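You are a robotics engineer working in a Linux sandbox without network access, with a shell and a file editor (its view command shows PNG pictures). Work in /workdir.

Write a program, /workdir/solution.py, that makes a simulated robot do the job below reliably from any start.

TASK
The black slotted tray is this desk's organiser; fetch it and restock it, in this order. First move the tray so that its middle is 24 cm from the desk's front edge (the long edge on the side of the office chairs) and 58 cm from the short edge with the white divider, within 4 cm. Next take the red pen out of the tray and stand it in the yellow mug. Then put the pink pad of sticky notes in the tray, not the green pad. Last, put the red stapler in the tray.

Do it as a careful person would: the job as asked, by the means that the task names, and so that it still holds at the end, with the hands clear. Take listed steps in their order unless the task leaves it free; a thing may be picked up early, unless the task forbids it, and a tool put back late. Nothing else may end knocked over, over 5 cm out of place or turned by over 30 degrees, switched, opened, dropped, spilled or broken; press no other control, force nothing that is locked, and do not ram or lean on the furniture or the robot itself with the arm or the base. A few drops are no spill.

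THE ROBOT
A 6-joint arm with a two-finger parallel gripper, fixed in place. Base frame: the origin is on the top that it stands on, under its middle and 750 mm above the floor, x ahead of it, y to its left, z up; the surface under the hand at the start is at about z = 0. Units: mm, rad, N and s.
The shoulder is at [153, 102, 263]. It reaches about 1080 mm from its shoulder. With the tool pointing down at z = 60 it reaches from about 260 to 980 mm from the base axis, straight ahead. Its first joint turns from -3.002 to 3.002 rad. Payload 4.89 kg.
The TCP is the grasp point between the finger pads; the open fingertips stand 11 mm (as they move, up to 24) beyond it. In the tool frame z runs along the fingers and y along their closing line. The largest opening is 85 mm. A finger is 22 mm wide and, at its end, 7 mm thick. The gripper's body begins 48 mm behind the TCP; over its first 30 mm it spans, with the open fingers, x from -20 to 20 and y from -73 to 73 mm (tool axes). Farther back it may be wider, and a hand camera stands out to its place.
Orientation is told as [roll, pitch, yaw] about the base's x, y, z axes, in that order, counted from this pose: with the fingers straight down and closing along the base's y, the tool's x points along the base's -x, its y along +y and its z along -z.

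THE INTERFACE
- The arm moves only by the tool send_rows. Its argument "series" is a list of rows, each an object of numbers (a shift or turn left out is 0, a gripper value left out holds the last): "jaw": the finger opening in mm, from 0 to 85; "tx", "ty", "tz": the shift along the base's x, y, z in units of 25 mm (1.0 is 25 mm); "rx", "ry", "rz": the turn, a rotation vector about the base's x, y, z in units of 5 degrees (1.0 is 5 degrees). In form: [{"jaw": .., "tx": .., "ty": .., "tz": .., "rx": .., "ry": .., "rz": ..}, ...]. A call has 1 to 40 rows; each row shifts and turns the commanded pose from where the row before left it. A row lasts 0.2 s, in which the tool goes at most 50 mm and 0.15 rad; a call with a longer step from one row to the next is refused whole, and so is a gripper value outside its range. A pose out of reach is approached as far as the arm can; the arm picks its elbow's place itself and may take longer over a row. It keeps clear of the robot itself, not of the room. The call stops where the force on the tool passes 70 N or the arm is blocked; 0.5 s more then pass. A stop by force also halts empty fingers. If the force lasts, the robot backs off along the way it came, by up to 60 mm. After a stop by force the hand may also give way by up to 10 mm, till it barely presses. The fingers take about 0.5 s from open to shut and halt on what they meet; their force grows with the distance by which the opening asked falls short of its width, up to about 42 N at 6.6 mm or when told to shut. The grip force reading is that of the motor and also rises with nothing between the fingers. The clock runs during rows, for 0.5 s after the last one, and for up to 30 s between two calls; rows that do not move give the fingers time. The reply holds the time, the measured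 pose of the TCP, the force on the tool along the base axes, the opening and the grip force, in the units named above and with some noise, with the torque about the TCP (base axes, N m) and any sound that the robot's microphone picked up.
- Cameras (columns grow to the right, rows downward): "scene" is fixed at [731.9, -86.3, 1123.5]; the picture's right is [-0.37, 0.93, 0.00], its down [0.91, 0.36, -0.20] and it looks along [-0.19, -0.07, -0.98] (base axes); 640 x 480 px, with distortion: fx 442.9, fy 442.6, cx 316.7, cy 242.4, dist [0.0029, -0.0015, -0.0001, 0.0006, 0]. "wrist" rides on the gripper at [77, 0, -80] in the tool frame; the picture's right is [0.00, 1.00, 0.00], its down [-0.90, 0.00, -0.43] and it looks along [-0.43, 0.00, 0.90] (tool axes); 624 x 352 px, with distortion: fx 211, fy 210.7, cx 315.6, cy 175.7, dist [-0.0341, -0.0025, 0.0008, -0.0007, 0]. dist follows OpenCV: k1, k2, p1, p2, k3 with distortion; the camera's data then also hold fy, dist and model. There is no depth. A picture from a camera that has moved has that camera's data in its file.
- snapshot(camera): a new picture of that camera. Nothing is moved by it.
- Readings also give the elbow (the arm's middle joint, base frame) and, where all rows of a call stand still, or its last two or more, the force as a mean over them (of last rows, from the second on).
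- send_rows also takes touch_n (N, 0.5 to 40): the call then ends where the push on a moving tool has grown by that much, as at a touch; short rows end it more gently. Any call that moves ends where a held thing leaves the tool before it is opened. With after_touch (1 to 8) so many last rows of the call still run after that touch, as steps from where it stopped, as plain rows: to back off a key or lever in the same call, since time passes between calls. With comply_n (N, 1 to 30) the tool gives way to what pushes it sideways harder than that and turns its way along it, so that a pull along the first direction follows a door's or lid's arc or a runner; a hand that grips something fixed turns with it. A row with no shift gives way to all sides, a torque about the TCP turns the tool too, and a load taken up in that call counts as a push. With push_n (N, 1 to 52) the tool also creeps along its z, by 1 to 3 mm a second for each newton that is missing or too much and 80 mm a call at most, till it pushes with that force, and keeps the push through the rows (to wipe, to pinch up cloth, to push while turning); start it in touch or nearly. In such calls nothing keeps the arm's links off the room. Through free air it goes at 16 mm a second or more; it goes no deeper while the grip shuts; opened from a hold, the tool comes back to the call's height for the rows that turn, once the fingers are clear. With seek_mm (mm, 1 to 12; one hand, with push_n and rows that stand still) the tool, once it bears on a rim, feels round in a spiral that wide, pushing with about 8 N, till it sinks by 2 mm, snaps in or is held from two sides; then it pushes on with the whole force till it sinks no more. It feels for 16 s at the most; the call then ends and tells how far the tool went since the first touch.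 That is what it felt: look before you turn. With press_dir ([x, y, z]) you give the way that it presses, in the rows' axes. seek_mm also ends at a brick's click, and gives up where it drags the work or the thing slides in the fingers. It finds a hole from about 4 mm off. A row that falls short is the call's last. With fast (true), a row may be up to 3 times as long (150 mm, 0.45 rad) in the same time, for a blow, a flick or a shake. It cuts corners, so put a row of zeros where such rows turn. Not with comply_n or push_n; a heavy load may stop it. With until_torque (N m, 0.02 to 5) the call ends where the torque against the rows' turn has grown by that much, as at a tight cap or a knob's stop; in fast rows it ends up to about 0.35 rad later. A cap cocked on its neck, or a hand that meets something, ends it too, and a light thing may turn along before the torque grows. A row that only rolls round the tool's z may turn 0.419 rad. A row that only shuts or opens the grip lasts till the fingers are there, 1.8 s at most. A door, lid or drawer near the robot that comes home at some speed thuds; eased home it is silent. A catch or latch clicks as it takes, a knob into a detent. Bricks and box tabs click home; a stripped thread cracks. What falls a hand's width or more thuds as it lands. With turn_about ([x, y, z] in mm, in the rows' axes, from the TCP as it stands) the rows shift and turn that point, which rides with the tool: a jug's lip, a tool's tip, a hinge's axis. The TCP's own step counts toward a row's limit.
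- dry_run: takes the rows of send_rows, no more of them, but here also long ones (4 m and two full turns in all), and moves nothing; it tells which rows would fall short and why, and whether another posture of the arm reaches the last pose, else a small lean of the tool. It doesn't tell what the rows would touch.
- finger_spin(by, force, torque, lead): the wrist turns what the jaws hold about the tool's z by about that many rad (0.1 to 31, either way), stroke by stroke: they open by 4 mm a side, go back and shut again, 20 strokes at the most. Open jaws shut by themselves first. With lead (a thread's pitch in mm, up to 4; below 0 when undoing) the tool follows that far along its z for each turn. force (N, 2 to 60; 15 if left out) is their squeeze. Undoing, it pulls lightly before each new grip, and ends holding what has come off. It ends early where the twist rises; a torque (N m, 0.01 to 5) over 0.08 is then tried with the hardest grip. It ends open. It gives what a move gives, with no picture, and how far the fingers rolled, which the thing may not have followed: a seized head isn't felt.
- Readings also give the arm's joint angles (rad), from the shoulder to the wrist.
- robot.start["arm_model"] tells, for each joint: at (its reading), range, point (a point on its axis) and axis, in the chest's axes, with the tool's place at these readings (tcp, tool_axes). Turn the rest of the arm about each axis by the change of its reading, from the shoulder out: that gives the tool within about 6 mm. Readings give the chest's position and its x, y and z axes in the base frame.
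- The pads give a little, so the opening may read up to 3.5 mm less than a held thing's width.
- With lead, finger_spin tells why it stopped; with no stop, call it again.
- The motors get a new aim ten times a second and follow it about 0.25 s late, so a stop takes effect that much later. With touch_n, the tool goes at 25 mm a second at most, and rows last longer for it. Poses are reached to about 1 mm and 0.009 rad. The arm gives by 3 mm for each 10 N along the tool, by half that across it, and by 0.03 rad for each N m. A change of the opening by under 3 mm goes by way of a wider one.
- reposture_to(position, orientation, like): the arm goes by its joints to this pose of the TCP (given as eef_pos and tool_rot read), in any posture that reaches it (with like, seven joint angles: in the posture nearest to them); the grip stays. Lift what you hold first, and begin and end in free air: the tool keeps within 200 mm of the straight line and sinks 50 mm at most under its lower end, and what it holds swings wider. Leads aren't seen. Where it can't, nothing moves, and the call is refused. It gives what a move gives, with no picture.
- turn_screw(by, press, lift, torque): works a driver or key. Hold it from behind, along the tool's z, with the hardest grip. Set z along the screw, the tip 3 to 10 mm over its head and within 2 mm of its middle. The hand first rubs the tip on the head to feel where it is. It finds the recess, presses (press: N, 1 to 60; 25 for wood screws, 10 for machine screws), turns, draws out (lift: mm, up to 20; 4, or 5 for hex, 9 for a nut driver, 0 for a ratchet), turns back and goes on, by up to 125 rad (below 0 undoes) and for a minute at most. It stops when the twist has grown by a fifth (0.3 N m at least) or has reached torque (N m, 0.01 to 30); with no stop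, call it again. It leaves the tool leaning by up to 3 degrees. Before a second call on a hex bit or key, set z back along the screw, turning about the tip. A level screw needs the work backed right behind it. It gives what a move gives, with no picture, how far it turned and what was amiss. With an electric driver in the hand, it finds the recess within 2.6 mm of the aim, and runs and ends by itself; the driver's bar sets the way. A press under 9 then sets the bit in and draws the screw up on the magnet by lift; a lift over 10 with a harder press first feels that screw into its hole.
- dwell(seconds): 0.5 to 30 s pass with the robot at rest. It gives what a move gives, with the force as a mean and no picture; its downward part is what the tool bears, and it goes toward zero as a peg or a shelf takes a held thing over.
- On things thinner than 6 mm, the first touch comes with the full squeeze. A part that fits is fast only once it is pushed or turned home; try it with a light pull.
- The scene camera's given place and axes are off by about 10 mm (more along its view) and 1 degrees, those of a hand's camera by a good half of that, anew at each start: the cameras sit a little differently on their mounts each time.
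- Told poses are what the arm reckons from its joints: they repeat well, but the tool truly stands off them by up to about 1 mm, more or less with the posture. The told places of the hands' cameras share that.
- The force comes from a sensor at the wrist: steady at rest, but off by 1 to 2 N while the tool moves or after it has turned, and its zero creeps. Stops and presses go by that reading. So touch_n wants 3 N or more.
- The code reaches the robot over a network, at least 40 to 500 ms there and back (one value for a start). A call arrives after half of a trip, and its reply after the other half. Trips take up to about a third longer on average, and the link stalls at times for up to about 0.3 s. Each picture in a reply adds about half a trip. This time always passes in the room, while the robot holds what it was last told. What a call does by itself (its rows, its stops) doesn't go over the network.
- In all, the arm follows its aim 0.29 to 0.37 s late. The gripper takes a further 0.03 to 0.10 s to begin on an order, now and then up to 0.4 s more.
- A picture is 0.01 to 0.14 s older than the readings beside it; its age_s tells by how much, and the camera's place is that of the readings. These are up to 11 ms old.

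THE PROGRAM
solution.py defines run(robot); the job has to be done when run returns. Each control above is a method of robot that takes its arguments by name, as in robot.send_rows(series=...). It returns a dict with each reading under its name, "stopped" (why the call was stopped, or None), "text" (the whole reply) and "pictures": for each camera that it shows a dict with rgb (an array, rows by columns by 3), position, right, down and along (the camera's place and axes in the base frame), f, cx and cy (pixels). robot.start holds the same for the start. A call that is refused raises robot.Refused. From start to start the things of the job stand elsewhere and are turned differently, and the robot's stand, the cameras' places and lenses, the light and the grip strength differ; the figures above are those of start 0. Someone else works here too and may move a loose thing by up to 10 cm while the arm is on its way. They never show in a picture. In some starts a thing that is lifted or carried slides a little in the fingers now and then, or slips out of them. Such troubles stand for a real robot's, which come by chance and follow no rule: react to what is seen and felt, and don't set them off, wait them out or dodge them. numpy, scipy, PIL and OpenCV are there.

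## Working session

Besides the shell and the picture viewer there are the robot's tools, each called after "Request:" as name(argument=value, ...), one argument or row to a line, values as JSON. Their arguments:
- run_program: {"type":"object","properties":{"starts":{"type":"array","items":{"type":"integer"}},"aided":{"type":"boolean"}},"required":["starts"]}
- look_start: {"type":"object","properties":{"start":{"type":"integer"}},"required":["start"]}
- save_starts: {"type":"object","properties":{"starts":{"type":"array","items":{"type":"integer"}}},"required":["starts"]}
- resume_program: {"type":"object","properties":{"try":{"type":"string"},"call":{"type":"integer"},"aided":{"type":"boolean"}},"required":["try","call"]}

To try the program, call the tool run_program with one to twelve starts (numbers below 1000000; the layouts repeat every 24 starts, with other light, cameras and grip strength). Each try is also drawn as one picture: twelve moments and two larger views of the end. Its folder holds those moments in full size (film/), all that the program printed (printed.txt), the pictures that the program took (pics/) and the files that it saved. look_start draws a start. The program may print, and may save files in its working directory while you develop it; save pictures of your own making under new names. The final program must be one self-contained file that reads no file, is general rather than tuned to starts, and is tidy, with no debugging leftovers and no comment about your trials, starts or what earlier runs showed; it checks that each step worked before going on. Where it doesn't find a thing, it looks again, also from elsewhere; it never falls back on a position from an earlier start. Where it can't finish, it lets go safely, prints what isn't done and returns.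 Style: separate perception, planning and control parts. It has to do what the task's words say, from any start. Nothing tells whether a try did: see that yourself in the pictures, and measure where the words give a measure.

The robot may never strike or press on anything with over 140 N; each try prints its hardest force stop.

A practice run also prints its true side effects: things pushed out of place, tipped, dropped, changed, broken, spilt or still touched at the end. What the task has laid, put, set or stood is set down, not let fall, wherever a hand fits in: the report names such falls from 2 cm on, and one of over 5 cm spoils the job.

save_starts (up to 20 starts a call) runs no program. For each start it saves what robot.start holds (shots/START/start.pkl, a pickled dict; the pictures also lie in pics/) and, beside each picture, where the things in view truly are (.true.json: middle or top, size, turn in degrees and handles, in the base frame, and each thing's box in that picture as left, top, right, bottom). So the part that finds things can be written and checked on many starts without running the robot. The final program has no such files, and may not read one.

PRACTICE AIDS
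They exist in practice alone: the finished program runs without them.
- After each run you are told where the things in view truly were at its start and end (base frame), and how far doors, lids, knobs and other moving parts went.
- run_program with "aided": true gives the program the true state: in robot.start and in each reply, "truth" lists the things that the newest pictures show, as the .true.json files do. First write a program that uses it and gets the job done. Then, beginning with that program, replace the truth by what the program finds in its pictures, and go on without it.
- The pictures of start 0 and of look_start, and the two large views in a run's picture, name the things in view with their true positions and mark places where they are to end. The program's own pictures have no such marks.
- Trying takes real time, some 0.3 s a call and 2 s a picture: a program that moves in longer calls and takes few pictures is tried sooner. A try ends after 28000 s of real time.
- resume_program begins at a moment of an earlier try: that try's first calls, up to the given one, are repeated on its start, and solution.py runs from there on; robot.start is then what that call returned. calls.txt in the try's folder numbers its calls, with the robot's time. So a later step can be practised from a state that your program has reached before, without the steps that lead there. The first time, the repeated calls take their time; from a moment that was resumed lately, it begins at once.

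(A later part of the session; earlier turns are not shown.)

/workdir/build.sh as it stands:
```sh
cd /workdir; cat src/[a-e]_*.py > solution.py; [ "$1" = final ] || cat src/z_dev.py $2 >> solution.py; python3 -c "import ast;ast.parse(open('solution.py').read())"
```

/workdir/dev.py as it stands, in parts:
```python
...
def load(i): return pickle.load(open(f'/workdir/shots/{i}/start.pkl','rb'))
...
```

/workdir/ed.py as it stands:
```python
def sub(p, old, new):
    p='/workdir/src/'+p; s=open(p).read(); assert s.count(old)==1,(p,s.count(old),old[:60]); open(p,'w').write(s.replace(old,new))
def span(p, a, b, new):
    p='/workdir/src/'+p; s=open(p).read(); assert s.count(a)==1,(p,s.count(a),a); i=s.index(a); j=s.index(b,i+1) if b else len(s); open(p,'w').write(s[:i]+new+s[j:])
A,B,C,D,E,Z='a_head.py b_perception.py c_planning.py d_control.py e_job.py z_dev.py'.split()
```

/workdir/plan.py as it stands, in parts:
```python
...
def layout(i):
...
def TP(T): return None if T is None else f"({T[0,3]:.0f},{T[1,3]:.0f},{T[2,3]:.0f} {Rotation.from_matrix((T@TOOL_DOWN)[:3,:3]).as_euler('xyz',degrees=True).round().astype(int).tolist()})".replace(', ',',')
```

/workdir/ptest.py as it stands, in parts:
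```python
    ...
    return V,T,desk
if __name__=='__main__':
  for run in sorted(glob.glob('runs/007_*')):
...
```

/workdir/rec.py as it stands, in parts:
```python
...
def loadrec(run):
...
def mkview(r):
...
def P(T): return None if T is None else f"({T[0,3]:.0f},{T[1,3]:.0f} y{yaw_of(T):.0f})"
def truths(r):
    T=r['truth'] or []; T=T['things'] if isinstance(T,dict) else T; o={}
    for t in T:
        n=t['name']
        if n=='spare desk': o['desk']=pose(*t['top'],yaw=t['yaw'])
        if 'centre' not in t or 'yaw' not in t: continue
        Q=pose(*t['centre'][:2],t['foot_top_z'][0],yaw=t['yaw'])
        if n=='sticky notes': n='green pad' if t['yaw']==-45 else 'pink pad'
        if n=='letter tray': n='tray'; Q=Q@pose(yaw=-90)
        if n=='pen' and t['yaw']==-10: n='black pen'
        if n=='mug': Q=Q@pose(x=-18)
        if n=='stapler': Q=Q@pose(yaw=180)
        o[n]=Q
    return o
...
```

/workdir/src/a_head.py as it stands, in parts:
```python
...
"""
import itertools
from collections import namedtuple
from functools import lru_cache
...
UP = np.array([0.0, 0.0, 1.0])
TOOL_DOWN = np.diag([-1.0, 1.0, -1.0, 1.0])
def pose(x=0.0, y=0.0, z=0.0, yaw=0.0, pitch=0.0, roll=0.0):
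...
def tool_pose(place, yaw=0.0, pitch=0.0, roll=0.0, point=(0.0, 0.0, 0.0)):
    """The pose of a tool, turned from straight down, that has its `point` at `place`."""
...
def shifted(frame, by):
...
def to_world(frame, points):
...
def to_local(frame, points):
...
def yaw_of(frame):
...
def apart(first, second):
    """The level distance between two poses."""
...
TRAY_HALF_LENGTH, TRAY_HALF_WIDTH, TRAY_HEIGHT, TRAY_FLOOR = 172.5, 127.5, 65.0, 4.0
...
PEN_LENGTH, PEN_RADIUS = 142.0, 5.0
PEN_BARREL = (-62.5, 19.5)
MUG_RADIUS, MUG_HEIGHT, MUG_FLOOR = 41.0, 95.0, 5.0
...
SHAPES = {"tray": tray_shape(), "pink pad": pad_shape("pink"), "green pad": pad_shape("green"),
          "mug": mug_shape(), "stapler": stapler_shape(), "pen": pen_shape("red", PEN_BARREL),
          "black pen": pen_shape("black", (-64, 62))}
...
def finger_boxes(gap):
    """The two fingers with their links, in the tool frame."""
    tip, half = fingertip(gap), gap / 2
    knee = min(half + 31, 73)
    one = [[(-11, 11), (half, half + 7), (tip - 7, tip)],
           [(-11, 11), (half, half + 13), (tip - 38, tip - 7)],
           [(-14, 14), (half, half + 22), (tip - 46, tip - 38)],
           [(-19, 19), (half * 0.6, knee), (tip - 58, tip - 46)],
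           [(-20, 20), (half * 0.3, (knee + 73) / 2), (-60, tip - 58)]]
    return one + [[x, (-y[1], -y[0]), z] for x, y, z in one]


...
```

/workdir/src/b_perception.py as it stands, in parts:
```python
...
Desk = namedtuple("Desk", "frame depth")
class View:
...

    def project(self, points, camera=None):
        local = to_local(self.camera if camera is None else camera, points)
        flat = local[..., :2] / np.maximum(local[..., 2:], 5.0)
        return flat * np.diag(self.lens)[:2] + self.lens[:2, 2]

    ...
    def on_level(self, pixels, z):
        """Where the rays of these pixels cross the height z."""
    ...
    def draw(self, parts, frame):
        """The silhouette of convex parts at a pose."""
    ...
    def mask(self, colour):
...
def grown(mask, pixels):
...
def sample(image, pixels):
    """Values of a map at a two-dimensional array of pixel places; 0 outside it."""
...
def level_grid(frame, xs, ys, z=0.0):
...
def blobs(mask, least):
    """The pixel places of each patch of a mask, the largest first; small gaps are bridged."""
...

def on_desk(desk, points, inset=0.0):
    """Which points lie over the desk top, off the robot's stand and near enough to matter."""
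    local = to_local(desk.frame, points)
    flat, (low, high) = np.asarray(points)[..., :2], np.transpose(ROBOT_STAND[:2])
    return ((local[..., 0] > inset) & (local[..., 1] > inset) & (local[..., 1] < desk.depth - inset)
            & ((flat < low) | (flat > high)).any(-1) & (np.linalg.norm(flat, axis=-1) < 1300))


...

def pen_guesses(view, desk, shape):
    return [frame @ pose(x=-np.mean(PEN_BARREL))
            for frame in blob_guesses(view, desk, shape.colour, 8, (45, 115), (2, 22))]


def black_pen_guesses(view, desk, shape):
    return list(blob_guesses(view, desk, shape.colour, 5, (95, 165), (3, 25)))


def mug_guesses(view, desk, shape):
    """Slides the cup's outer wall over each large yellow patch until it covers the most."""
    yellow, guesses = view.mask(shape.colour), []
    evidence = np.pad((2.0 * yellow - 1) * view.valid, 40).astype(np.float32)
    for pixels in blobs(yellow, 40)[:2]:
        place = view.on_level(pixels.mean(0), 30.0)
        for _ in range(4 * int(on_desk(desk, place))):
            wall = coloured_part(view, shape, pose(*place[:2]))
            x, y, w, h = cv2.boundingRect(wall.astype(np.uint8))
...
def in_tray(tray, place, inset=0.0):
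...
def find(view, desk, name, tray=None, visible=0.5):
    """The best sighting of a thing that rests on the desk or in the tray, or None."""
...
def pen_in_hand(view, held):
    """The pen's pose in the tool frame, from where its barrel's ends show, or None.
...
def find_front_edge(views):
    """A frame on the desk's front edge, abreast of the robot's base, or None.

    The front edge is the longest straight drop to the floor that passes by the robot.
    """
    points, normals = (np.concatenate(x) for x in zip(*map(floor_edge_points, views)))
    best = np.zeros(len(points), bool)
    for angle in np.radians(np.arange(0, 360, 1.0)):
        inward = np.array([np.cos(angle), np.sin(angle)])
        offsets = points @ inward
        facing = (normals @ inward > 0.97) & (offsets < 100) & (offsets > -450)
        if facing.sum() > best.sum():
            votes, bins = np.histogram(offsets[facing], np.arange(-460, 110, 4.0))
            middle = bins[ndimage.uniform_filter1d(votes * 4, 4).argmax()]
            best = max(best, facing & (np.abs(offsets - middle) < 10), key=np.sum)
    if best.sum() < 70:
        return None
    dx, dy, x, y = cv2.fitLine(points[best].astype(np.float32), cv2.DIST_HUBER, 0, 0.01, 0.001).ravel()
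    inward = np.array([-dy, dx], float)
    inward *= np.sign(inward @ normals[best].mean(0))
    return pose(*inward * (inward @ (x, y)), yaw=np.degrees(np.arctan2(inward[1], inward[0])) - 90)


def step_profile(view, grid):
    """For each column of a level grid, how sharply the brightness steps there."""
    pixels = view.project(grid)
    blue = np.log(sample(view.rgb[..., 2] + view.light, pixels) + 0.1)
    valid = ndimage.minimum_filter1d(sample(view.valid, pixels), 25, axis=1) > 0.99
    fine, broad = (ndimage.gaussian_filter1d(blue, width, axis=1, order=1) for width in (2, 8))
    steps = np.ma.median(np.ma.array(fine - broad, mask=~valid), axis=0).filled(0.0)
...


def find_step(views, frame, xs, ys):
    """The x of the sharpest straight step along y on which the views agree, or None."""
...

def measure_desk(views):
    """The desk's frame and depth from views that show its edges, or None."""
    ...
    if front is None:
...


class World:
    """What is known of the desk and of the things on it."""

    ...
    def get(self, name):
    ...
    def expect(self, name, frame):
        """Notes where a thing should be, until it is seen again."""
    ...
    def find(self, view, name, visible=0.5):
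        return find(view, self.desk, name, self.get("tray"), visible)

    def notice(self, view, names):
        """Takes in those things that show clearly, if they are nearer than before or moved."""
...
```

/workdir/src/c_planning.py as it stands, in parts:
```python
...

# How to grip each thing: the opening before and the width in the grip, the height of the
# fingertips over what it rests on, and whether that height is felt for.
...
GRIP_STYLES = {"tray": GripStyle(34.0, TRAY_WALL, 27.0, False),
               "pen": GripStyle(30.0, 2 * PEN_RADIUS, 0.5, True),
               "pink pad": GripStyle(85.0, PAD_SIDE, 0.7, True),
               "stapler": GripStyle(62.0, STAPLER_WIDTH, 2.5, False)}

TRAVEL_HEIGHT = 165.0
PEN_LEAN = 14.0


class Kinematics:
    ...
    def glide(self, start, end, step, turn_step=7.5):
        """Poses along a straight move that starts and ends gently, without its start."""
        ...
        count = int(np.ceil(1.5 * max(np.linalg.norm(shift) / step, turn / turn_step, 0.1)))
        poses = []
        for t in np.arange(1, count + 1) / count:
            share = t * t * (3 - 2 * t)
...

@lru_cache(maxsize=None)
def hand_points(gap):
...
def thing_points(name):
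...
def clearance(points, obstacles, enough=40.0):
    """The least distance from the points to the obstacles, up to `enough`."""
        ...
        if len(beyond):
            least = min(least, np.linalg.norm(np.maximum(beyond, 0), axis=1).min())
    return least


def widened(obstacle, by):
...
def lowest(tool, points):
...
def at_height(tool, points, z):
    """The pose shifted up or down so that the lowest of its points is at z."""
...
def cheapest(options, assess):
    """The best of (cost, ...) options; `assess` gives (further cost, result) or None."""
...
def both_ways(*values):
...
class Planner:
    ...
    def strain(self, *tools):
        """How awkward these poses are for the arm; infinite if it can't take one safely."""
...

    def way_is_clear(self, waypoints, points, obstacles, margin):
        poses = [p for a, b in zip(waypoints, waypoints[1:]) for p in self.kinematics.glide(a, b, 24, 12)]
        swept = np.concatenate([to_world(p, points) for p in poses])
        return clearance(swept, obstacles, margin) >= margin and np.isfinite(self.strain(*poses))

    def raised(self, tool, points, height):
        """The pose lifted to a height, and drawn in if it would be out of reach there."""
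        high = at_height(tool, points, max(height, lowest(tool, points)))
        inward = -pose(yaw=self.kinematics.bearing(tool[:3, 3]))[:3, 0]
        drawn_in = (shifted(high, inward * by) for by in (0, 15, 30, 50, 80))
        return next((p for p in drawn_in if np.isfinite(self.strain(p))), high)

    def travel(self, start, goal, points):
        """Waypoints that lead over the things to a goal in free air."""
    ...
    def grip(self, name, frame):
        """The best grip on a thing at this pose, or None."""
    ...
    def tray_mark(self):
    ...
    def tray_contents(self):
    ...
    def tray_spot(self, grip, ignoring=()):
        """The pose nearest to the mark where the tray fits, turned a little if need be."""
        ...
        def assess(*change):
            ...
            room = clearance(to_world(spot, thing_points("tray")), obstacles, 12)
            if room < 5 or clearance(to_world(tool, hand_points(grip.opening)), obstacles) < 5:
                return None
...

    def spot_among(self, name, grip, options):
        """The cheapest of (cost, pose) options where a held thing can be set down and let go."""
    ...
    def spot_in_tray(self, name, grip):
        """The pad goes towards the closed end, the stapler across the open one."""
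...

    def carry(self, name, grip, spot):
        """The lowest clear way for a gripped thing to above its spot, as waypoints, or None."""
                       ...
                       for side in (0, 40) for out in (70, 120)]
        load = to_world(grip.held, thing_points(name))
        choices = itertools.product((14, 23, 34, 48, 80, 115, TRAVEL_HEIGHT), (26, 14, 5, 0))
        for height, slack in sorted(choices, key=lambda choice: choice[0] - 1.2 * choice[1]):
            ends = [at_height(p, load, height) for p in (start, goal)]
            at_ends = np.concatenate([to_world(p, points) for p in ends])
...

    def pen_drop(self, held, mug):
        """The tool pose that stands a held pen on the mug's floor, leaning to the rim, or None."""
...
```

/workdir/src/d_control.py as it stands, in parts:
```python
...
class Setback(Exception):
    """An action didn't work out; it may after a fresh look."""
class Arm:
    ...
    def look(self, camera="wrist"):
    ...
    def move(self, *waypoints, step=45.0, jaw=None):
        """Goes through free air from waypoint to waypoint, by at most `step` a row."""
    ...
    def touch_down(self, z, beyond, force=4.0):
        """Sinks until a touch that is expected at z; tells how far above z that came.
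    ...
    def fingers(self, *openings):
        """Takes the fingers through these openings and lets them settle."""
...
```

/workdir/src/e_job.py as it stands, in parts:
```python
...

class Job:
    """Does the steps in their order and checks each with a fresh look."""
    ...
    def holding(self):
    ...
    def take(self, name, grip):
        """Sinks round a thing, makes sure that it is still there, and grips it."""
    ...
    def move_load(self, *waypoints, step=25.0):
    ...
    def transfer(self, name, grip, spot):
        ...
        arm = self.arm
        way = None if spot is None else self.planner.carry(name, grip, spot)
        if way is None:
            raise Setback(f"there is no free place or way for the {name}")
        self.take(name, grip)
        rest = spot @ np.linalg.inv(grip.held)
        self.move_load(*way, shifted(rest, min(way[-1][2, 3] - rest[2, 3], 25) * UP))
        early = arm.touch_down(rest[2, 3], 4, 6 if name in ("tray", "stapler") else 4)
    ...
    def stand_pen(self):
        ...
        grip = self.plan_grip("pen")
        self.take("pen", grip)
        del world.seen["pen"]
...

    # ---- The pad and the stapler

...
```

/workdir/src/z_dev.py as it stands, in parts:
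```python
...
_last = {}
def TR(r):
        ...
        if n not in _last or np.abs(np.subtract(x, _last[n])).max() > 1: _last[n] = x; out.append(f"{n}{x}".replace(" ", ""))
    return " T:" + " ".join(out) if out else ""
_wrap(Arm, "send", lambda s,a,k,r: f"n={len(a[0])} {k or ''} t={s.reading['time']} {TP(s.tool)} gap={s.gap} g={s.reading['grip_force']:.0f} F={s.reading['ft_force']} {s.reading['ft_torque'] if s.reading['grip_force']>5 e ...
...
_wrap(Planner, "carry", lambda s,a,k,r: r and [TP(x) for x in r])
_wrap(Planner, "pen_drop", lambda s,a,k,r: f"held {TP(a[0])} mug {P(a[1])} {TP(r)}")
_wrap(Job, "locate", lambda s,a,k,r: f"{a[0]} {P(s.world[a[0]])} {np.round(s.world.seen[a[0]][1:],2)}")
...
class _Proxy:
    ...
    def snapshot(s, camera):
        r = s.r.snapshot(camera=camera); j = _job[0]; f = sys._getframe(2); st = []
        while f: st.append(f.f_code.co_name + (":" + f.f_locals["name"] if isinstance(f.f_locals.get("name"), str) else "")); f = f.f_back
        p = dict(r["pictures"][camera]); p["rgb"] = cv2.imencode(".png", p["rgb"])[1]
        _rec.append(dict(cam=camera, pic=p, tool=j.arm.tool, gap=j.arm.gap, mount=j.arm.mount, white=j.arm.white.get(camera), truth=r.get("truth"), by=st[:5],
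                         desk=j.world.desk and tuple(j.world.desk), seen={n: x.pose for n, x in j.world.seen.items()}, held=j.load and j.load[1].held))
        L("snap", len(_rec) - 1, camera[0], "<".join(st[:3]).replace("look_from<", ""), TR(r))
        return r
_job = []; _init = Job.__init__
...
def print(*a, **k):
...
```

```bash
cd /workdir && python3 - <<'EOF'
exec(open('/workdir/ed.py').read())
span(B,'def pen_guesses','def black_pen_guesses','''def pen_guesses(view, desk, shape):
    """Red patches that are mostly one thin line; a reflection may cling to it."""
    guesses = []
    for pixels in blobs(view.mask(shape.colour), 14):
        points = view.on_level(pixels, 8)
        core = points
        for width in (12, 8):
            frame = line_through(core)
            core = points[np.abs(to_local(frame, points)[:, 1]) < width]
        if len(core) > 0.7 * len(points) and on_desk(desk, frame[:3, 3], -40):
            first, last = np.percentile(to_local(frame, core)[:, 0], (1, 99))
            if 45 < last - first < 115:
                guesses.append(frame @ pose(x=(first + last) / 2 - np.mean(PEN_BARREL)))
    return guesses


''')
sub(B,'''def on_desk(''','''def line_through(points):
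    """A level frame whose x axis runs along most of these points."""
    flat = points[:, :2].astype(np.float32)
    dx, dy, x, y = cv2.fitLine(flat, cv2.DIST_HUBER, 0, 0.01, 0.001).ravel()
    return pose(x, y, yaw=np.degrees(np.arctan2(dy, dx)))


def on_desk(''')
sub(B,'''        core = points
        for width in (12, 8):
            frame = line_through(core)
            core = points[np.abs(to_local(frame, points)[:, 1]) < width]
''','''        frame = line_through(points)
        core = points[np.abs(to_local(frame, points)[:, 1]) < 8]
''')
span(B,'    dx, dy, x, y = cv2.fitLine(points[best]','def step_profile','''    edge = line_through(points[best])
    if edge[:2, 1] @ normals[best].mean(0) < 0:
        edge = edge @ pose(yaw=180)
    return edge @ pose(x=to_local(edge, np.zeros(3))[0])


''')
span(B,'def measure_desk','class World','''def find_depth(views, front):
    """How far behind the front edge the white top ends."""
    ys = np.arange(300, 1300, 3.0)
    grid = level_grid(front, np.arange(0, 1200, 10.0), ys)
    white = seen = 0
    for view in views:
        plain = (view.light > 0.55) & (np.abs(view.yellowness) + np.abs(view.redness) < 0.1)
        white += sample(plain & view.valid, view.project(grid)).sum(1)
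        seen += sample(view.valid, view.project(grid)).sum(1)
    return float(ys[np.cumsum(white - 0.3 * seen).argmax()])


def measure_desk(views):
    """The desk's frame and depth from views that show its edges, or None."""
    front = find_front_edge(views)
    if front is None:
        return None
    side = find_step(views, front, np.arange(-450, 0, 1.0), np.arange(380, 800, 6.0))
    return None if side is None else Desk(front @ pose(x=side), find_depth(views, front))


''')
sub(B,'''        return find(view, self.desk, name, self.get("tray"), visible)
''','''        if name == "pen" and "stapler" in self.seen:
            view = view.without(grown(view.draw(SHAPES["stapler"].outline, self["stapler"]), 4))
        return find(view, self.desk, name, self.get("tray"), visible)
''')
sub(B,'''    def project(self''','''    def without(self, region):
        """The same view with a region left out of account."""
        rest = copy.copy(self)
        rest.valid = self.valid & ~region
        return rest

    def project(self''')
sub(A,'import itertools\n','import copy\nimport itertools\n')
sub(A,'''           [(-20, 20), (half * 0.3, (knee + 73) / 2), (-60, tip - 58)]]''','''           [(-20, 20), (half * 0.3, 0.8 * knee + 14.6), (tip - 68, tip - 58)],
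           [(-20, 20), (half * 0.3, (knee + 73) / 2), (-60, tip - 68)]]''')
span(C,'            if room < 5 or clearance(to_world(tool','    def spot_among','''            if room < 7 or clearance(to_world(tool, hand_points(grip.opening)), obstacles) < 5:
                return None
            return ((12 - room) / 2, spot) if np.isfinite(self.strain(tool)) else None

        shifts = [(0, 0)] + [(r * np.cos(t), r * np.sin(t)) for r in (5, 10, 15, 20)
                             for t in np.radians(range(0, 360, 45))]
        return cheapest([((x * x + y * y) / 130 + (turn / 12) ** 2, x, y, turn)
                         for x, y in shifts for turn in both_ways(*range(4, 45, 4))], assess)

''')
span(C,'    def carry(','        load = to_world(grip.held','''    def detours(self, start, goal):
        """Ways for the tray from one tool pose to another, the shortest first."""
        middle = shifted(start, (goal[:3, 3] - start[:3, 3]) / 2)
        middle[:3, :3] = goal[:3, :3]
        vias = [shifted(middle, (x, y, 0)) for x in both_ways(60, 120, 180)
                for y in both_ways(60, 120, 180)]
        vias.sort(key=lambda via: apart(via, start) + apart(via, goal))
        return [[]] + [[via] for via in vias]

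    def ways_by_open_end(self, start, goal, held):
        """Ways into or out of the tray that go round its walls, the shortest first."""
        tray = self.world["tray"]
        if in_tray(tray, (start @ held)[:3, 3]):
            leaves = not in_tray(tray, (goal @ held)[:3, 3])
            return [way[::-1] for way in self.ways_by_open_end(goal, start, held)] if leaves else [[]]
        x, y, _ = to_local(tray, (start @ held)[:3, 3])

        def at(tool, x, y):
            return shifted(tool, to_world(tray, (x, y, 0)) - (tool @ held)[:3, 3])

        ways = [[]] + [[at(goal, TRAY_HALF_LENGTH + out, 0)] for out in (60, 110, 160)]
        for side, out in itertools.product((0, 40, 90), (70, 120)):
            lane, gate = y + side * np.sign(y), TRAY_HALF_LENGTH + out
            ways.append([at(start, x, lane), at(start, gate, lane), at(goal, gate, 0)])
        return ways

    def carry(self, name, grip, goal):
        """The lowest clear way for a gripped thing to above a tool pose, as waypoints, or None."""
        start = grip.tool
        if name == "tray":
            obstacles, routes = self.world.obstacles(*self.tray_contents()), self.detours(start, goal)
        else:
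            obstacles, routes = self.world.obstacles(name), self.ways_by_open_end(start, goal, grip.held)
''')
sub(C,'''        choices = itertools''','''        points = np.concatenate([hand_points(grip.width), load])
        choices = itertools''')
span(C,'    def pen_drop',None,'''    def pen_drop(self, held, heading, turns=(0,)):
        """How to stand a held pen on the mug's floor, leaning to the rim, or None.

        The hand comes from the side that `heading` points to, or from one of `turns` off it.
        """
        mug, obstacles = self.world["mug"], self.world.obstacles("pen")
        head, foot = to_world(held, [(x * PEN_LENGTH / 2, 0, PEN_RADIUS) for x in (-1, 1)])
        upright = np.degrees(np.arctan2(head[0] - foot[0], foot[2] - head[2]))
        hand = hand_points(GRIP_STYLES["pen"].opening)
        loaded = np.concatenate([hand, to_world(held, thing_points("pen"))])

        def assess(heading, lean):
            side = pose(*mug[:2, 3], yaw=heading)
            ahead = MUG_RADIUS - 15 - (MUG_HEIGHT - MUG_FLOOR) * np.tan(np.radians(lean))
            rest = side @ tool_pose((ahead, 0, MUG_FLOOR), pitch=upright - lean, point=foot)
            above = shifted(rest, (MUG_HEIGHT + 15) * UP)
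            room = clearance(to_world(rest, hand), obstacles, 10)
            for height in (30, 80, 120) if room > 3 else ():
                level, ready = (at_height(side @ tool_pose((135, 0, 0), pitch=pitch), loaded, height)
                                for pitch in (0, 50))
                high = at_height(ready, loaded, max(height, MUG_HEIGHT + 5))
                cost = self.strain(level, ready, above, rest) + (10 - room) / 3 + height / 40
                if np.isfinite(cost) and self.way_is_clear([level, ready, high, above], loaded,
                                                           obstacles, 8):
                    return cost, PenDrop(heading, level, ready, high, above, rest)
            return None

        return cheapest([(abs(turn) / 40 + abs(more) / 3, heading + turn, PEN_LEAN + more)
                         for turn in turns for more in both_ways(4, 8)], assess)
''')
sub(C,'''# How to grip each''','''# The hand's poses on the way into the mug: it arrives with the pen level, tilts to look at
# the mug, rises, turns the pen upright above the mug and sinks till the pen rests.
PenDrop = namedtuple("PenDrop", "heading level ready high above rest")

# How to grip each''')
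sub(E,'''        way = None if spot is None else self.planner.carry(name, grip, spot)
        if way is None:
            raise Setback(f"there is no free place or way for the {name}")
        self.take(name, grip)
        rest = spot @ np.linalg.inv(grip.held)
''','''        rest = required(spot, f"there is no free place for the {name}") @ np.linalg.inv(grip.held)
        way = required(self.planner.carry(name, grip, rest), f"there is no way for the {name}")
        self.take(name, grip)
''')
sub(E,'''class Job:''','''def required(value, otherwise):
    if value is None:
        raise Setback(otherwise)
    return value


class Job:''')
span(E,'''        self.take("pen", grip)''','''    # ---- The pad and''','''        drop = required(self.planner.pen_drop(grip.held, yaw_of(world.desk.frame),
                                              both_ways(*range(15, 181, 15))),
                        "the hand can't get at the mug")
        way = required(self.planner.carry("pen", grip, drop.level), "there is no way for the pen")
        self.take("pen", grip)
        del world.seen["pen"]
        self.move_load(*way)
        drop = self.aim_pen(grip, drop)
        early = arm.touch_down(drop.rest[2, 3], 6, 3)
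        if not self.holding() or early > 15:
            self.move_load(drop.above, drop.high, drop.ready, drop.level)
            raise Setback("the pen did not reach the mug's floor")
        arm.fingers(grip.width + 5, grip.opening)
        self.load = None
        world.pen_in_mug = True
        arm.move(shifted(arm.tool @ pose(z=-45), 25 * UP), step=12)

    def aim_pen(self, grip, drop):
        """Brings the held pen over the mug, by how both are seen; gives the final plan."""
        def updated():
            view = self.arm.look()
            held = required(pen_in_hand(view, grip.held), "the pen has shifted in the fingers")
            self.load = "pen", grip._replace(held=held)
            self.world.notice(view, ["mug"])
            return required(self.planner.pen_drop(held, drop.heading), "the mug is out of reach")

        self.move_load(drop.ready)
        drop = updated()
        self.move_load(drop.high, drop.above)
        drop = updated()
        self.move_load(drop.above)
        return drop

''')
sub(Z,'''f"held {TP(a[0])} mug {P(a[1])} {TP(r)}")''','''f"held {TP(a[0])} mug {P(s.world['mug'])} {r and TP(r.rest)}")''')
sub(Z,'''    return " T:" + " ".join(out) if out else ""''','''        j = _job[0]
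        if j.load and n == {"tray": "letter tray", "pink pad": "sticky notes"}.get(j.load[0], j.load[0]):
            if out and out[-1].startswith(n.replace(" ", "")): out.pop()
            h = to_local(j.arm.tool, t["centre"])
            if _last.get("load") is not j.load[1].tool: _last["load"] = j.load[1].tool; _last["h"] = h
            if np.abs(h - _last["h"]).max() > 3.5: out.append(f"SLID {n} {(h - _last['h']).round().tolist()} {x}"); _last["h"] = h
    return " T:" + " ".join(out) if out else ""''')
EOF
sh build.sh; cat > pl_all.py <<'EOF'
exec(open('/workdir/plan.py').read())
def hs(way,g,name): return way and (len(way),int(round(lowest(way[0],to_world(g.held,thing_points(name))))))
def sim(w,p):
    o=[]; t0=time.time()
    g=p.grip('tray',w['tray'])
    if g is None: return ['NO tray grip']
    s=p.tray_spot(g)
    if s is None: return ['NO tray spot']
    way=p.carry('tray',g,s@np.linalg.inv(g.held)); o.append(f"tray d{apart(s,p.tray_mark()):.0f} t{yaw_of(s)-yaw_of(w['tray']):.0f} {hs(way,g,'tray')} {time.time()-t0:.0f}s")
    w.expect('pen',s@np.linalg.inv(w['tray'])@w['pen']); w.expect('tray',s); t0=time.time()
    g=p.grip('pen',w['pen'])
    if g is None: o.append('NO pen grip')
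    else:
        d=p.pen_drop(g.held,-45,both_ways(*range(15,181,15)))
        o.append('NO drop' if d is None else f"pen {TP(g.tool).split()[1]} h{d.heading} {hs(p.carry('pen',g,d.level),g,'pen')} {time.time()-t0:.0f}s")
    del w.seen['pen']; w.pen_in_mug=True
    for n in ('pink pad','stapler'):
        t0=time.time(); g=p.grip(n,w[n])
        if g is None: o.append('NO grip '+n); continue
        s=p.spot_in_tray(n,g)
        if s is None: o.append('NO spot '+n); continue
        o.append(f"{n[:4]} {TP(g.tool).split()[1]} {hs(p.carry(n,g,s@np.linalg.inv(g.held)),g,n)} {time.time()-t0:.0f}s"); w.expect(n,s)
    return o
if __name__=='__main__':
  for i in map(int,sys.argv[1:]) if sys.argv[1:] else range(24):
    print(i,' | '.join(sim(*layout(i))).replace(', ',',').replace(' 0s',''),flush=True)
EOF
python3 pl_all.py
python3 - <<'EOF'
exec(open('/workdir/rec.py').read())
for run in ['010_start0']+[f'011_start{i}' for i in range(1,7)]:
    R=loadrec(run); V=[]
    for r in R[2:6]:
        r=dict(r); r['mount']=R[-1]['mount']; r['white']=R[-1]['white']; V.append(mkview(r))
    d=measure_desk(V); print(run,P(np.linalg.inv(truths(R[0])['desk'])@d.frame),d.depth)
EOF
```

```text
0 tray d0 t0 (3,23) 3s | pen [0,0,-45]) h-30 (5,23) 1s | pink [0,0,-5]) (3,34) 2s | stap [0,0,35]) (2,23) 8s
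1 tray d10 t12 (3,14) | pen [0,0,-33]) h-45 (5,34) 2s | pink [0,0,-95]) (2,80) 12s | stap [0,0,-27]) (3,23) 5s
2 tray d0 t0 (2,23) 2s | pen [0,0,-45]) h-45 (5,23) 1s | pink [0,0,-34]) (3,34) 2s | stap [0,0,-72]) (3,23) 5s
3 tray d20 t8 (3,14) 5s | pen [0,0,-37]) h-45 (5,23) 7s | pink [0,0,-153]) (2,80) 13s | stap [0,0,-106]) (3,23) 4s
4 tray d10 t-20 (3,14) 3s | pen [0,0,-65]) h-45 (2,80) 12s | pink [0,0,-87]) (3,34) 2s | stap [0,0,-81]) (3,23) 6s
5 tray d20 t8 (3,14) 1s | pen [0,0,-37]) h-45 (5,23) 1s | pink [0,0,-51]) (3,23) 1s | stap [0,0,22]) (3,23) 8s
6 tray d20 t-32 (3,14) 1s | pen [0,0,-77]) h-45 (2,80) 14s | pink [0,0,-100]) (2,34) 2s | stap [0,0,36]) (3,23) 7s
7 tray d10 t12 (3,14) 1s | pen [0,0,-33]) h-45 (5,23) 1s | pink [0,0,-36]) (3,34) 2s | stap [0,0,-29]) (3,23) 8s
8 tray d10 t12 (2,14) | pen [0,0,-33]) h-45 (5,23) 1s | pink [0,0,14]) (5,34) 3s | stap [0,0,-26]) (3,23) 8s
9 tray d0 t0 (3,14) 1s | pen [0,0,-45]) h-45 (5,23) 1s | pink [0,0,-10]) (3,34) 2s | stap [0,0,31]) (2,23) 9s
10 tray d0 t0 (2,23) 3s | pen [0,0,-45]) h-45 (5,23) 1s | pink [0,0,-35]) (3,34) 2s | stap [3,0,-123]) (3,23) 8s
11 tray d10 t-20 (2,23) 4s | pen [0,0,-65]) h-45 (5,23) 2s | pink [0,0,-14]) (5,34) 3s | stap [0,0,-108]) (3,23) 8s
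12 tray d10 t12 (2,14) | pen [0,0,-33]) h-45 (5,23) 1s | pink [0,0,-3]) (2,34) 7s | stap [0,0,-114]) (3,23) 6s
13 tray d10 t12 (3,14) | pen [0,0,-33]) h-45 (5,23) 1s | pink [0,0,-88]) (3,34) 2s | stap [0,-18,-63]) (2,23) 9s
14 tray d10 t12 (3,23) 4s | pen [0,0,-33]) h-45 (5,23) 1s | pink [0,0,-53]) (3,34) 2s | stap [0,0,-72]) (3,23) 7s
15 tray d0 t0 (3,23) 4s | pen [0,0,-45]) h-45 (5,23) 5s | pink [0,0,-41]) (3,34) 2s | stap [0,0,-79]) (3,23) 6s
16 tray d10 t12 (3,23) 4s | pen [0,0,-33]) h-45 (5,23) 1s | pink [0,0,-59]) (3,34) 3s | stap [0,0,-63]) (3,23) 7s
17 tray d10 t12 (2,23) 3s | pen [0,0,-33]) h-45 (5,23) 1s | pink [0,0,-92]) (3,34) 2s | stap [0,-24,23]) (2,23) 1s
18 tray d5 t12 (2,23) 3s | pen [0,0,-33]) h-45 (5,23) 1s | pink [0,0,-45]) (3,34) 2s | stap [0,-30,-57]) (3,23) 2s
19 tray d10 t12 (2,14) | pen [0,0,-33]) h-45 (5,23) 1s | pink [0,0,-82]) (5,34) 4s | stap [0,0,-81]) (2,23) 6s
20 tray d0 t0 (3,14) | pen [0,0,-45]) h-30 (5,23) 1s | pink [0,0,-62]) (3,34) 3s | stap [0,0,-93]) (3,23) 6s
21 tray d20 t24 (3,23) 23s | pen [0,0,-21]) h-45 (5,23) 1s | pink [0,0,-51]) (2,34) 3s | stap [0,0,-30]) (3,23) 6s
22 tray d10 t12 (2,23) 3s | pen [0,0,-33]) h-45 (5,23) 1s | pink [0,0,-15]) (3,34) 2s | stap [0,0,1]) (3,23) 7s
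23 tray d0 t0 (2,14) | pen [0,0,-45]) h-60 (5,23) 1s | pink [0,0,-36]) (3,34) 3s | stap [0,-6,-22]) (3,23) 8s
010_start0 (-733,-332 y-0) 876.0
011_start1 (-733,-336 y0) 876.0
011_start2 (-734,-331 y-0) 879.0
011_start3 (-737,-329 y-0) 876.0
011_start4 (-733,-330 y-0) 876.0
011_start5 (-735,-331 y0) 876.0
011_start6 (-733,-331 y-0) 876.0
```

```bash
cd /workdir && python3 - <<'EOF'
exec(open('/workdir/ed.py').read())
span(C,'    def way_is_clear','    def raised','''    def way_is_clear(self, waypoints, points, obstacles, margin):
        """Whether the tool's points keep a margin all the way; a few of them are tried first."""
        for cloud in (points[::17], points):
            poses = []
            for start, end in zip(waypoints, waypoints[1:]):
                leg = self.kinematics.glide(start, end, 24, 12)
                swept = np.concatenate([to_world(tool, cloud) for tool in leg])
                if clearance(swept, obstacles, margin) < margin:
                    return False
                poses += leg
        return np.isfinite(self.strain(*poses))

''')
span(C,'        choices = itertools','            ends = [at_height','''        choices = sorted((height + cost, height, slack) for height in CARRY_HEIGHTS
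                         for slack, cost in ((26, 0), (14, 5), (3, 24)))
        for _, height, slack in choices:
''')
sub(C,'TRAVEL_HEIGHT = 165.0\n','TRAVEL_HEIGHT = 165.0\nCARRY_HEIGHTS = (14, 23, 34, 80, 115, TRAVEL_HEIGHT)\n')
span(C,'        poses = []\n        for t in np.arange','@lru_cache','''        t = np.arange(1, count + 1)[:, None] / count
        share = t * t * (3 - 2 * t)
        poses = np.tile(np.eye(4), (count, 1, 1))
        poses[:, :3, 3] = start[:3, 3] + share * shift
        poses[:, :3, :3] = (Rotation.from_rotvec(tilt0 + share * (tilt1 - tilt0)) * Rotation.from_euler(
            "z", yaw0 + share * (yaw1 - yaw0), degrees=True)).as_matrix()
        return list(poses @ TOOL_DOWN)


''')
sub(C,'''            least = min(least, np.linalg.norm(np.maximum(beyond, 0), axis=1).min())
''','''            least = min(least, np.linalg.norm(np.maximum(beyond, 0), axis=1).min())
        if least == 0:
            break
''')
EOF
sh build.sh; (python3 pl_all.py 0 1 2 3 4 5 6 7 8 9 10 11 > tmp/p1.txt &  python3 pl_all.py 12 13 14 15 16 17 18 19 20 21 22 23 > tmp/p2.txt; wait); cat tmp/p1.txt tmp/p2.txt | sed 's/\[[^]]*\])//g'
```

```text
0 tray d0 t0 (3,23) | pen  h-30 (5,23) | pink  (3,23) 1s | stap  (2,23) 1s
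1 tray d10 t12 (3,14) | pen  h-45 (5,23) | pink  (2,80) 1s | stap  (3,23)
2 tray d0 t0 (2,23) | pen  h-45 (5,23) | pink  (3,23) | stap  (3,23)
3 tray d20 t8 (3,14) 1s | pen  h-45 (5,23) | pink  (2,80) | stap  (3,23)
4 tray d10 t-20 (3,14) 1s | pen  h-45 (2,80) | pink  (3,23) | stap  (3,23)
5 tray d20 t8 (3,14) 1s | pen  h-45 (5,23) | pink  (3,23) | stap  (3,23) 1s
6 tray d20 t-32 (3,14) 1s | pen  h-45 (2,80) | pink  (2,23) 1s | stap  (3,23) 1s
7 tray d10 t12 (3,14) | pen  h-45 (5,23) | pink  (3,23) 1s | stap  (3,23)
8 tray d10 t12 (2,14) | pen  h-45 (5,23) | pink  (5,23) 1s | stap  (3,23)
9 tray d0 t0 (3,14) | pen  h-45 (5,23) | pink  (3,23) 1s | stap  (2,23) 1s
10 tray d0 t0 (2,23) | pen  h-45 (5,23) | pink  (3,23) 1s | stap  (3,23) 1s
11 tray d10 t-20 (2,23) 1s | pen  h-45 (5,23) | pink  (5,23) 1s | stap  (3,23)
12 tray d10 t12 (2,14) | pen  h-45 (5,23) | pink  (2,34) | stap  (3,23)
13 tray d10 t12 (3,14) | pen  h-45 (5,23) | pink  (3,23) 1s | stap  (2,80) 1s
14 tray d10 t12 (3,23) 1s | pen  h-45 (5,23) | pink  (3,23) 1s | stap  (3,23)
15 tray d0 t0 (3,23) | pen  h-45 (5,23) | pink  (3,23) 1s | stap  (3,23)
16 tray d10 t12 (3,23) 1s | pen  h-45 (5,23) | pink  (3,23) | stap  (3,23)
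17 tray d10 t12 (2,23) 1s | pen  h-45 (5,23) | pink  (3,23) | stap  (2,23)
18 tray d5 t12 (2,23) 1s | pen  h-45 (5,23) | pink  (3,23) | stap  (3,23)
19 tray d10 t12 (2,14) | pen  h-45 (5,23) | pink  (5,23) 1s | stap  (2,23)
20 tray d0 t0 (3,14) | pen  h-30 (5,23) | pink  (3,23) 1s | stap  (3,23)
21 tray d20 t24 (3,23) 2s | pen  h-45 (5,23) | pink  (2,23) 1s | stap  (3,23)
22 tray d10 t12 (2,23) 1s | pen  h-45 (5,23) | pink  (3,23) 1s | stap  (3,23)
23 tray d0 t0 (2,14) | pen  h-60 (5,23) | pink  (3,23) 1s | stap  (3,23) 1s
```

Request:
run_program(
  starts=[3,5,6,11,13,18],
  aided=true,
)

```text
start 3: the program ran to its end; ended at 211 s after 103 calls; force stops 0; side effects: none; picture: runs/012_start3/film.png
truly, at the start (base frame, mm): letter tray middle [605.0, -328.0, 33.0], turned 45.0 degrees; spare desk top [477.0, -329.0, 0.0], turned -45.0 degrees; pen middle [605.0, -328.0, 9.0], turned -45.0 degrees; mug middle [427.0, 32.0, 48.0], turned 180.0 degrees; sticky notes middle [253.0, -494.0, 5.0], turned 117.0 degrees; letter tray top [605.0, -328.0, 4.0], turned 45.0 degrees; stapler middle [528.0, -575.0, 16.0], turned 74.0 degrees; sticky notes middle [386.0, -646.0, 5.0], turned -45.0 degrees; stapler arm middle [529.0, -573.0, 41.0], turned to -0.0 degrees (shut 0.0, open 9.0)
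truly, at the end (base frame, mm): letter tray middle [316.0, -297.0, 33.0], turned 57.0 degrees; spare desk top [477.0, -329.0, 0.0], turned -45.0 degrees; pen middle [741.0, -237.0, 5.0], turned -42.0 degrees; mug middle [427.0, 32.0, 48.0], turned 180.0 degrees; sticky notes middle [253.0, -494.0, 5.0], turned 117.0 degrees; letter tray top [316.0, -297.0, 4.0], turned 57.0 degrees; stapler middle [528.0, -575.0, 16.0], turned 74.0 degrees
truly, parts that move: stapler arm turns from 0 (shut) to 9 (open) degrees: -0 at the start, -0 to -0 on the way, -0 at the end; cable flap turns from 0 (shut) to 88 (open) degrees: 37 at the start, 37 to 37 on the way, 37 at the end
Trying to stand the red pen in the mug: a move ended early (stopped in row 20: the held thing left the tool; the commanded pose is now the measured one).
Trying to stand the red pen in the mug: the pen is not between the fingers.
Trying to stand the red pen in the mug: the hand can't get at the pen.
Trying to stand the red pen in the mug: the hand can't get at the pen.
Trying to stand the red pen in the mug: the hand can't get at the pen.
Trying to stand the red pen in the mug: the hand can't get at the pen.
Stopping: could not stand the red pen in the mug.
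Not done: stand the red pen in the mug; put the pink pad in the tray; put the stapler in the tray.

start 5: the program ran to its end; ended at 279 s after 118 calls; force stops 0; side effects: none; picture: runs/012_start5/film.png
truly, at the start (base frame, mm): letter tray middle [665.0, -268.0, 33.0], turned 45.0 degrees; spare desk top [477.0, -329.0, 0.0], turned -45.0 degrees; pen middle [665.0, -268.0, 9.0], turned -45.0 degrees; mug middle [454.0, 104.0, 48.0], turned -157.0 degrees; sticky notes middle [723.0, -544.0, 5.0], turned -141.0 degrees; letter tray top [665.0, -268.0, 4.0], turned 45.0 degrees; stapler middle [629.0, -676.0, 16.0], turned 22.0 degrees; sticky notes middle [446.0, -586.0, 5.0], turned -45.0 degrees
truly, at the end (base frame, mm): letter tray middle [316.0, -297.0, 33.0], turned 58.0 degrees; spare desk top [477.0, -329.0, 0.0], turned -45.0 degrees; pen middle [454.0, 128.0, 75.0], turned -48.0 degrees; mug middle [454.0, 104.0, 48.0], turned -157.0 degrees; sticky notes middle [257.0, -260.0, 9.0], turned 147.0 degrees; letter tray top [316.0, -297.0, 4.0], turned 58.0 degrees; stapler middle [386.0, -336.0, 20.0], turned -123.0 degrees; stapler arm middle [385.0, -337.0, 45.0], turned to -0.0 degrees (shut 0.0, open 9.0); sticky notes middle [446.0, -586.0, 5.0], turned -45.0 degrees
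truly, parts that move: stapler arm turns from 0 (shut) to 9 (open) degrees: -0 at the start, -0 to -0 on the way, -0 at the end; cable flap turns from 0 (shut) to 88 (open) degrees: 37 at the start, 37 to 37 on the way, 37 at the end
The job is done.

start 6: the program ran to its end; ended at 256 s after 106 calls; force stops 0; side effects: none; picture: runs/012_start6/film.png
truly, at the start (base frame, mm): letter tray middle [569.0, -173.0, 33.0], turned 45.0 degrees; spare desk top [477.0, -258.0, 0.0], turned -45.0 degrees; pen middle [569.0, -173.0, 9.0], turned -45.0 degrees; mug middle [416.0, 255.0, 48.0], turned -69.0 degrees; sticky notes middle [414.0, -575.0, 5.0], turned -10.0 degrees; letter tray top [569.0, -173.0, 4.0], turned 45.0 degrees; stapler middle [699.0, -447.0, 16.0], turned 36.0 degrees
truly, at the end (base frame, mm): letter tray middle [360.0, -200.0, 33.0], turned 9.0 degrees; spare desk top [477.0, -258.0, 0.0], turned -45.0 degrees; pen middle [360.0, -200.0, 9.0], turned -81.0 degrees; mug middle [416.0, 255.0, 48.0], turned -69.0 degrees; sticky notes middle [414.0, -575.0, 5.0], turned -10.0 degrees; letter tray top [360.0, -200.0, 4.0], turned 9.0 degrees; stapler middle [699.0, -447.0, 16.0], turned 36.0 degrees
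truly, parts that move: stapler arm turns from 0 (shut) to 9 (open) degrees: -0 at the start, -0 to -0 on the way, -0 at the end
Trying to move the tray to its place: a move ended early (it fell short).
Trying to move the tray to its place: the fingers met something on their way round the tray.
Trying to move the tray to its place: the fingers met something on their way round the tray.
Trying to move the tray to its place: the fingers met something on their way round the tray.
Trying to move the tray to its place: the fingers met something on their way round the tray.
Trying to move the tray to its place: the fingers met something on their way round the tray.
Stopping: could not move the tray to its place.
Not done: move the tray to its place; stand the red pen in the mug; put the pink pad in the tray; put the stapler in the tray.

start 11: the program ran to its end; ended at 352 s after 151 calls; force stops 0; side effects: none; picture: runs/012_start11/film.png
truly, at the start (base frame, mm): letter tray middle [744.0, -119.0, 33.0], turned 45.0 degrees; spare desk top [513.0, -223.0, 0.0], turned -45.0 degrees; pen middle [744.0, -119.0, 10.0], turned -45.0 degrees; mug middle [476.0, 195.0, 48.0], turned -5.0 degrees; sticky notes middle [596.0, -264.0, 5.0], turned -14.0 degrees; letter tray top [744.0, -119.0, 5.0], turned 45.0 degrees; stapler middle [666.0, -581.0, 16.0], turned -108.0 degrees; sticky notes middle [525.0, -437.0, 5.0], turned -45.0 degrees
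truly, at the end (base frame, mm): letter tray middle [351.0, -179.0, 33.0], turned 25.0 degrees; spare desk top [513.0, -223.0, 0.0], turned -45.0 degrees; pen middle [440.0, 212.0, 75.0], turned -44.0 degrees; mug middle [476.0, 195.0, 48.0], turned -5.0 degrees; sticky notes middle [323.0, -117.0, 9.0], turned -65.0 degrees; letter tray top [351.0, -179.0, 4.0], turned 25.0 degrees; stapler middle [385.0, -254.0, 20.0], turned 25.0 degrees; stapler arm middle [386.0, -254.0, 45.0], turned to -0.0 degrees (shut 0.0, open 9.0); sticky notes middle [525.0, -437.0, 5.0], turned -45.0 degrees
truly, parts that move: stapler arm turns from 0 (shut) to 9 (open) degrees: -0 at the start, -0 to -0 on the way, -0 at the end; cable flap turns from 0 (shut) to 88 (open) degrees: 37 at the start, 37 to 37 on the way, 37 at the end
The job is done.

start 13: the program ran to its end; ended at 269 s after 107 calls; force stops 0; side effects: desk flap was changed; picture: runs/012_start13/film.png
truly, at the start (base frame, mm): letter tray middle [723.0, -211.0, 33.0], turned 45.0 degrees; spare desk top [513.0, -293.0, 0.0], turned -45.0 degrees; pen middle [723.0, -211.0, 9.0], turned -45.0 degrees; mug middle [478.0, 216.0, 48.0], turned 73.0 degrees; sticky notes middle [704.0, -515.0, 5.0], turned 92.0 degrees; letter tray top [723.0, -211.0, 4.0], turned 45.0 degrees; stapler middle [872.0, -520.0, 16.0], turned 117.0 degrees
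truly, at the end (base frame, mm): letter tray middle [346.0, -249.0, 33.0], turned 57.0 degrees; spare desk top [513.0, -293.0, 0.0], turned -45.0 degrees; pen middle [808.0, -71.0, -109.0], turned 146.0 degrees; mug middle [478.0, 216.0, 48.0], turned 73.0 degrees; sticky notes middle [704.0, -515.0, 5.0], turned 92.0 degrees; letter tray top [346.0, -249.0, 4.0], turned 57.0 degrees; stapler middle [872.0, -520.0, 16.0], turned 117.0 degrees
truly, parts that move: stapler arm turns from 0 (shut) to 9 (open) degrees: -0 at the start, -0 to -0 on the way, -0 at the end; cable flap turns from 0 (shut) to 88 (open) degrees: 37 at the start, 37 to 51.6 on the way, 51.6 at the end
Trying to stand the red pen in the mug: a move ended early (it fell short).
Trying to stand the red pen in the mug: the pen is no longer where it was.
Trying to stand the red pen in the mug: the pen is no longer where it was.
Trying to stand the red pen in the mug: the pen is no longer where it was.
Trying to stand the red pen in the mug: the pen is no longer where it was.
Trying to stand the red pen in the mug: the pen is no longer where it was.
Stopping: could not stand the red pen in the mug.
Not done: stand the red pen in the mug; put the pink pad in the tray; put the stapler in the tray.

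start 18: the program ran to its end; ended at 198 s after 89 calls; force stops 0; side effects: none; picture: runs/012_start18/film.png
truly, at the start (base frame, mm): letter tray middle [707.0, -311.0, 33.0], turned 45.0 degrees; spare desk top [513.0, -293.0, 0.0], turned -45.0 degrees; pen middle [707.0, -311.0, 9.0], turned -45.0 degrees; mug middle [425.0, 134.0, 48.0], turned -97.0 degrees; sticky notes middle [514.0, -407.0, 5.0], turned -135.0 degrees; letter tray top [707.0, -311.0, 4.0], turned 45.0 degrees; stapler middle [704.0, -797.0, 16.0], turned 123.0 degrees
truly, at the end (base frame, mm): letter tray middle [339.0, -257.0, 33.0], turned 57.0 degrees; spare desk top [513.0, -293.0, 0.0], turned -45.0 degrees; pen middle [587.0, -411.0, 6.0], turned -45.0 degrees; mug middle [425.0, 134.0, 48.0], turned -97.0 degrees; sticky notes middle [514.0, -407.0, 5.0], turned -135.0 degrees; letter tray top [339.0, -257.0, 4.0], turned 57.0 degrees; stapler middle [704.0, -797.0, 16.0], turned 123.0 degrees
truly, parts that move: stapler arm turns from 0 (shut) to 9 (open) degrees: -0 at the start, -0 to -0 on the way, -0 at the end; cable flap turns from 0 (shut) to 88 (open) degrees: 37 at the start, 37 to 37 on the way, 37 at the end
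Trying to stand the red pen in the mug: a move ended early (stopped in row 8: the held thing left the tool; the commanded pose is now the measured one).
Trying to stand the red pen in the mug: the hand can't get at the pen.
Trying to stand the red pen in the mug: the hand can't get at the pen.
Trying to stand the red pen in the mug: the hand can't get at the pen.
Trying to stand the red pen in the mug: the hand can't get at the pen.
Trying to stand the red pen in the mug: the hand can't get at the pen.
Stopping: could not stand the red pen in the mug.
Not done: stand the red pen in the mug; put the pink pad in the tray; put the stapler in the tray.
```

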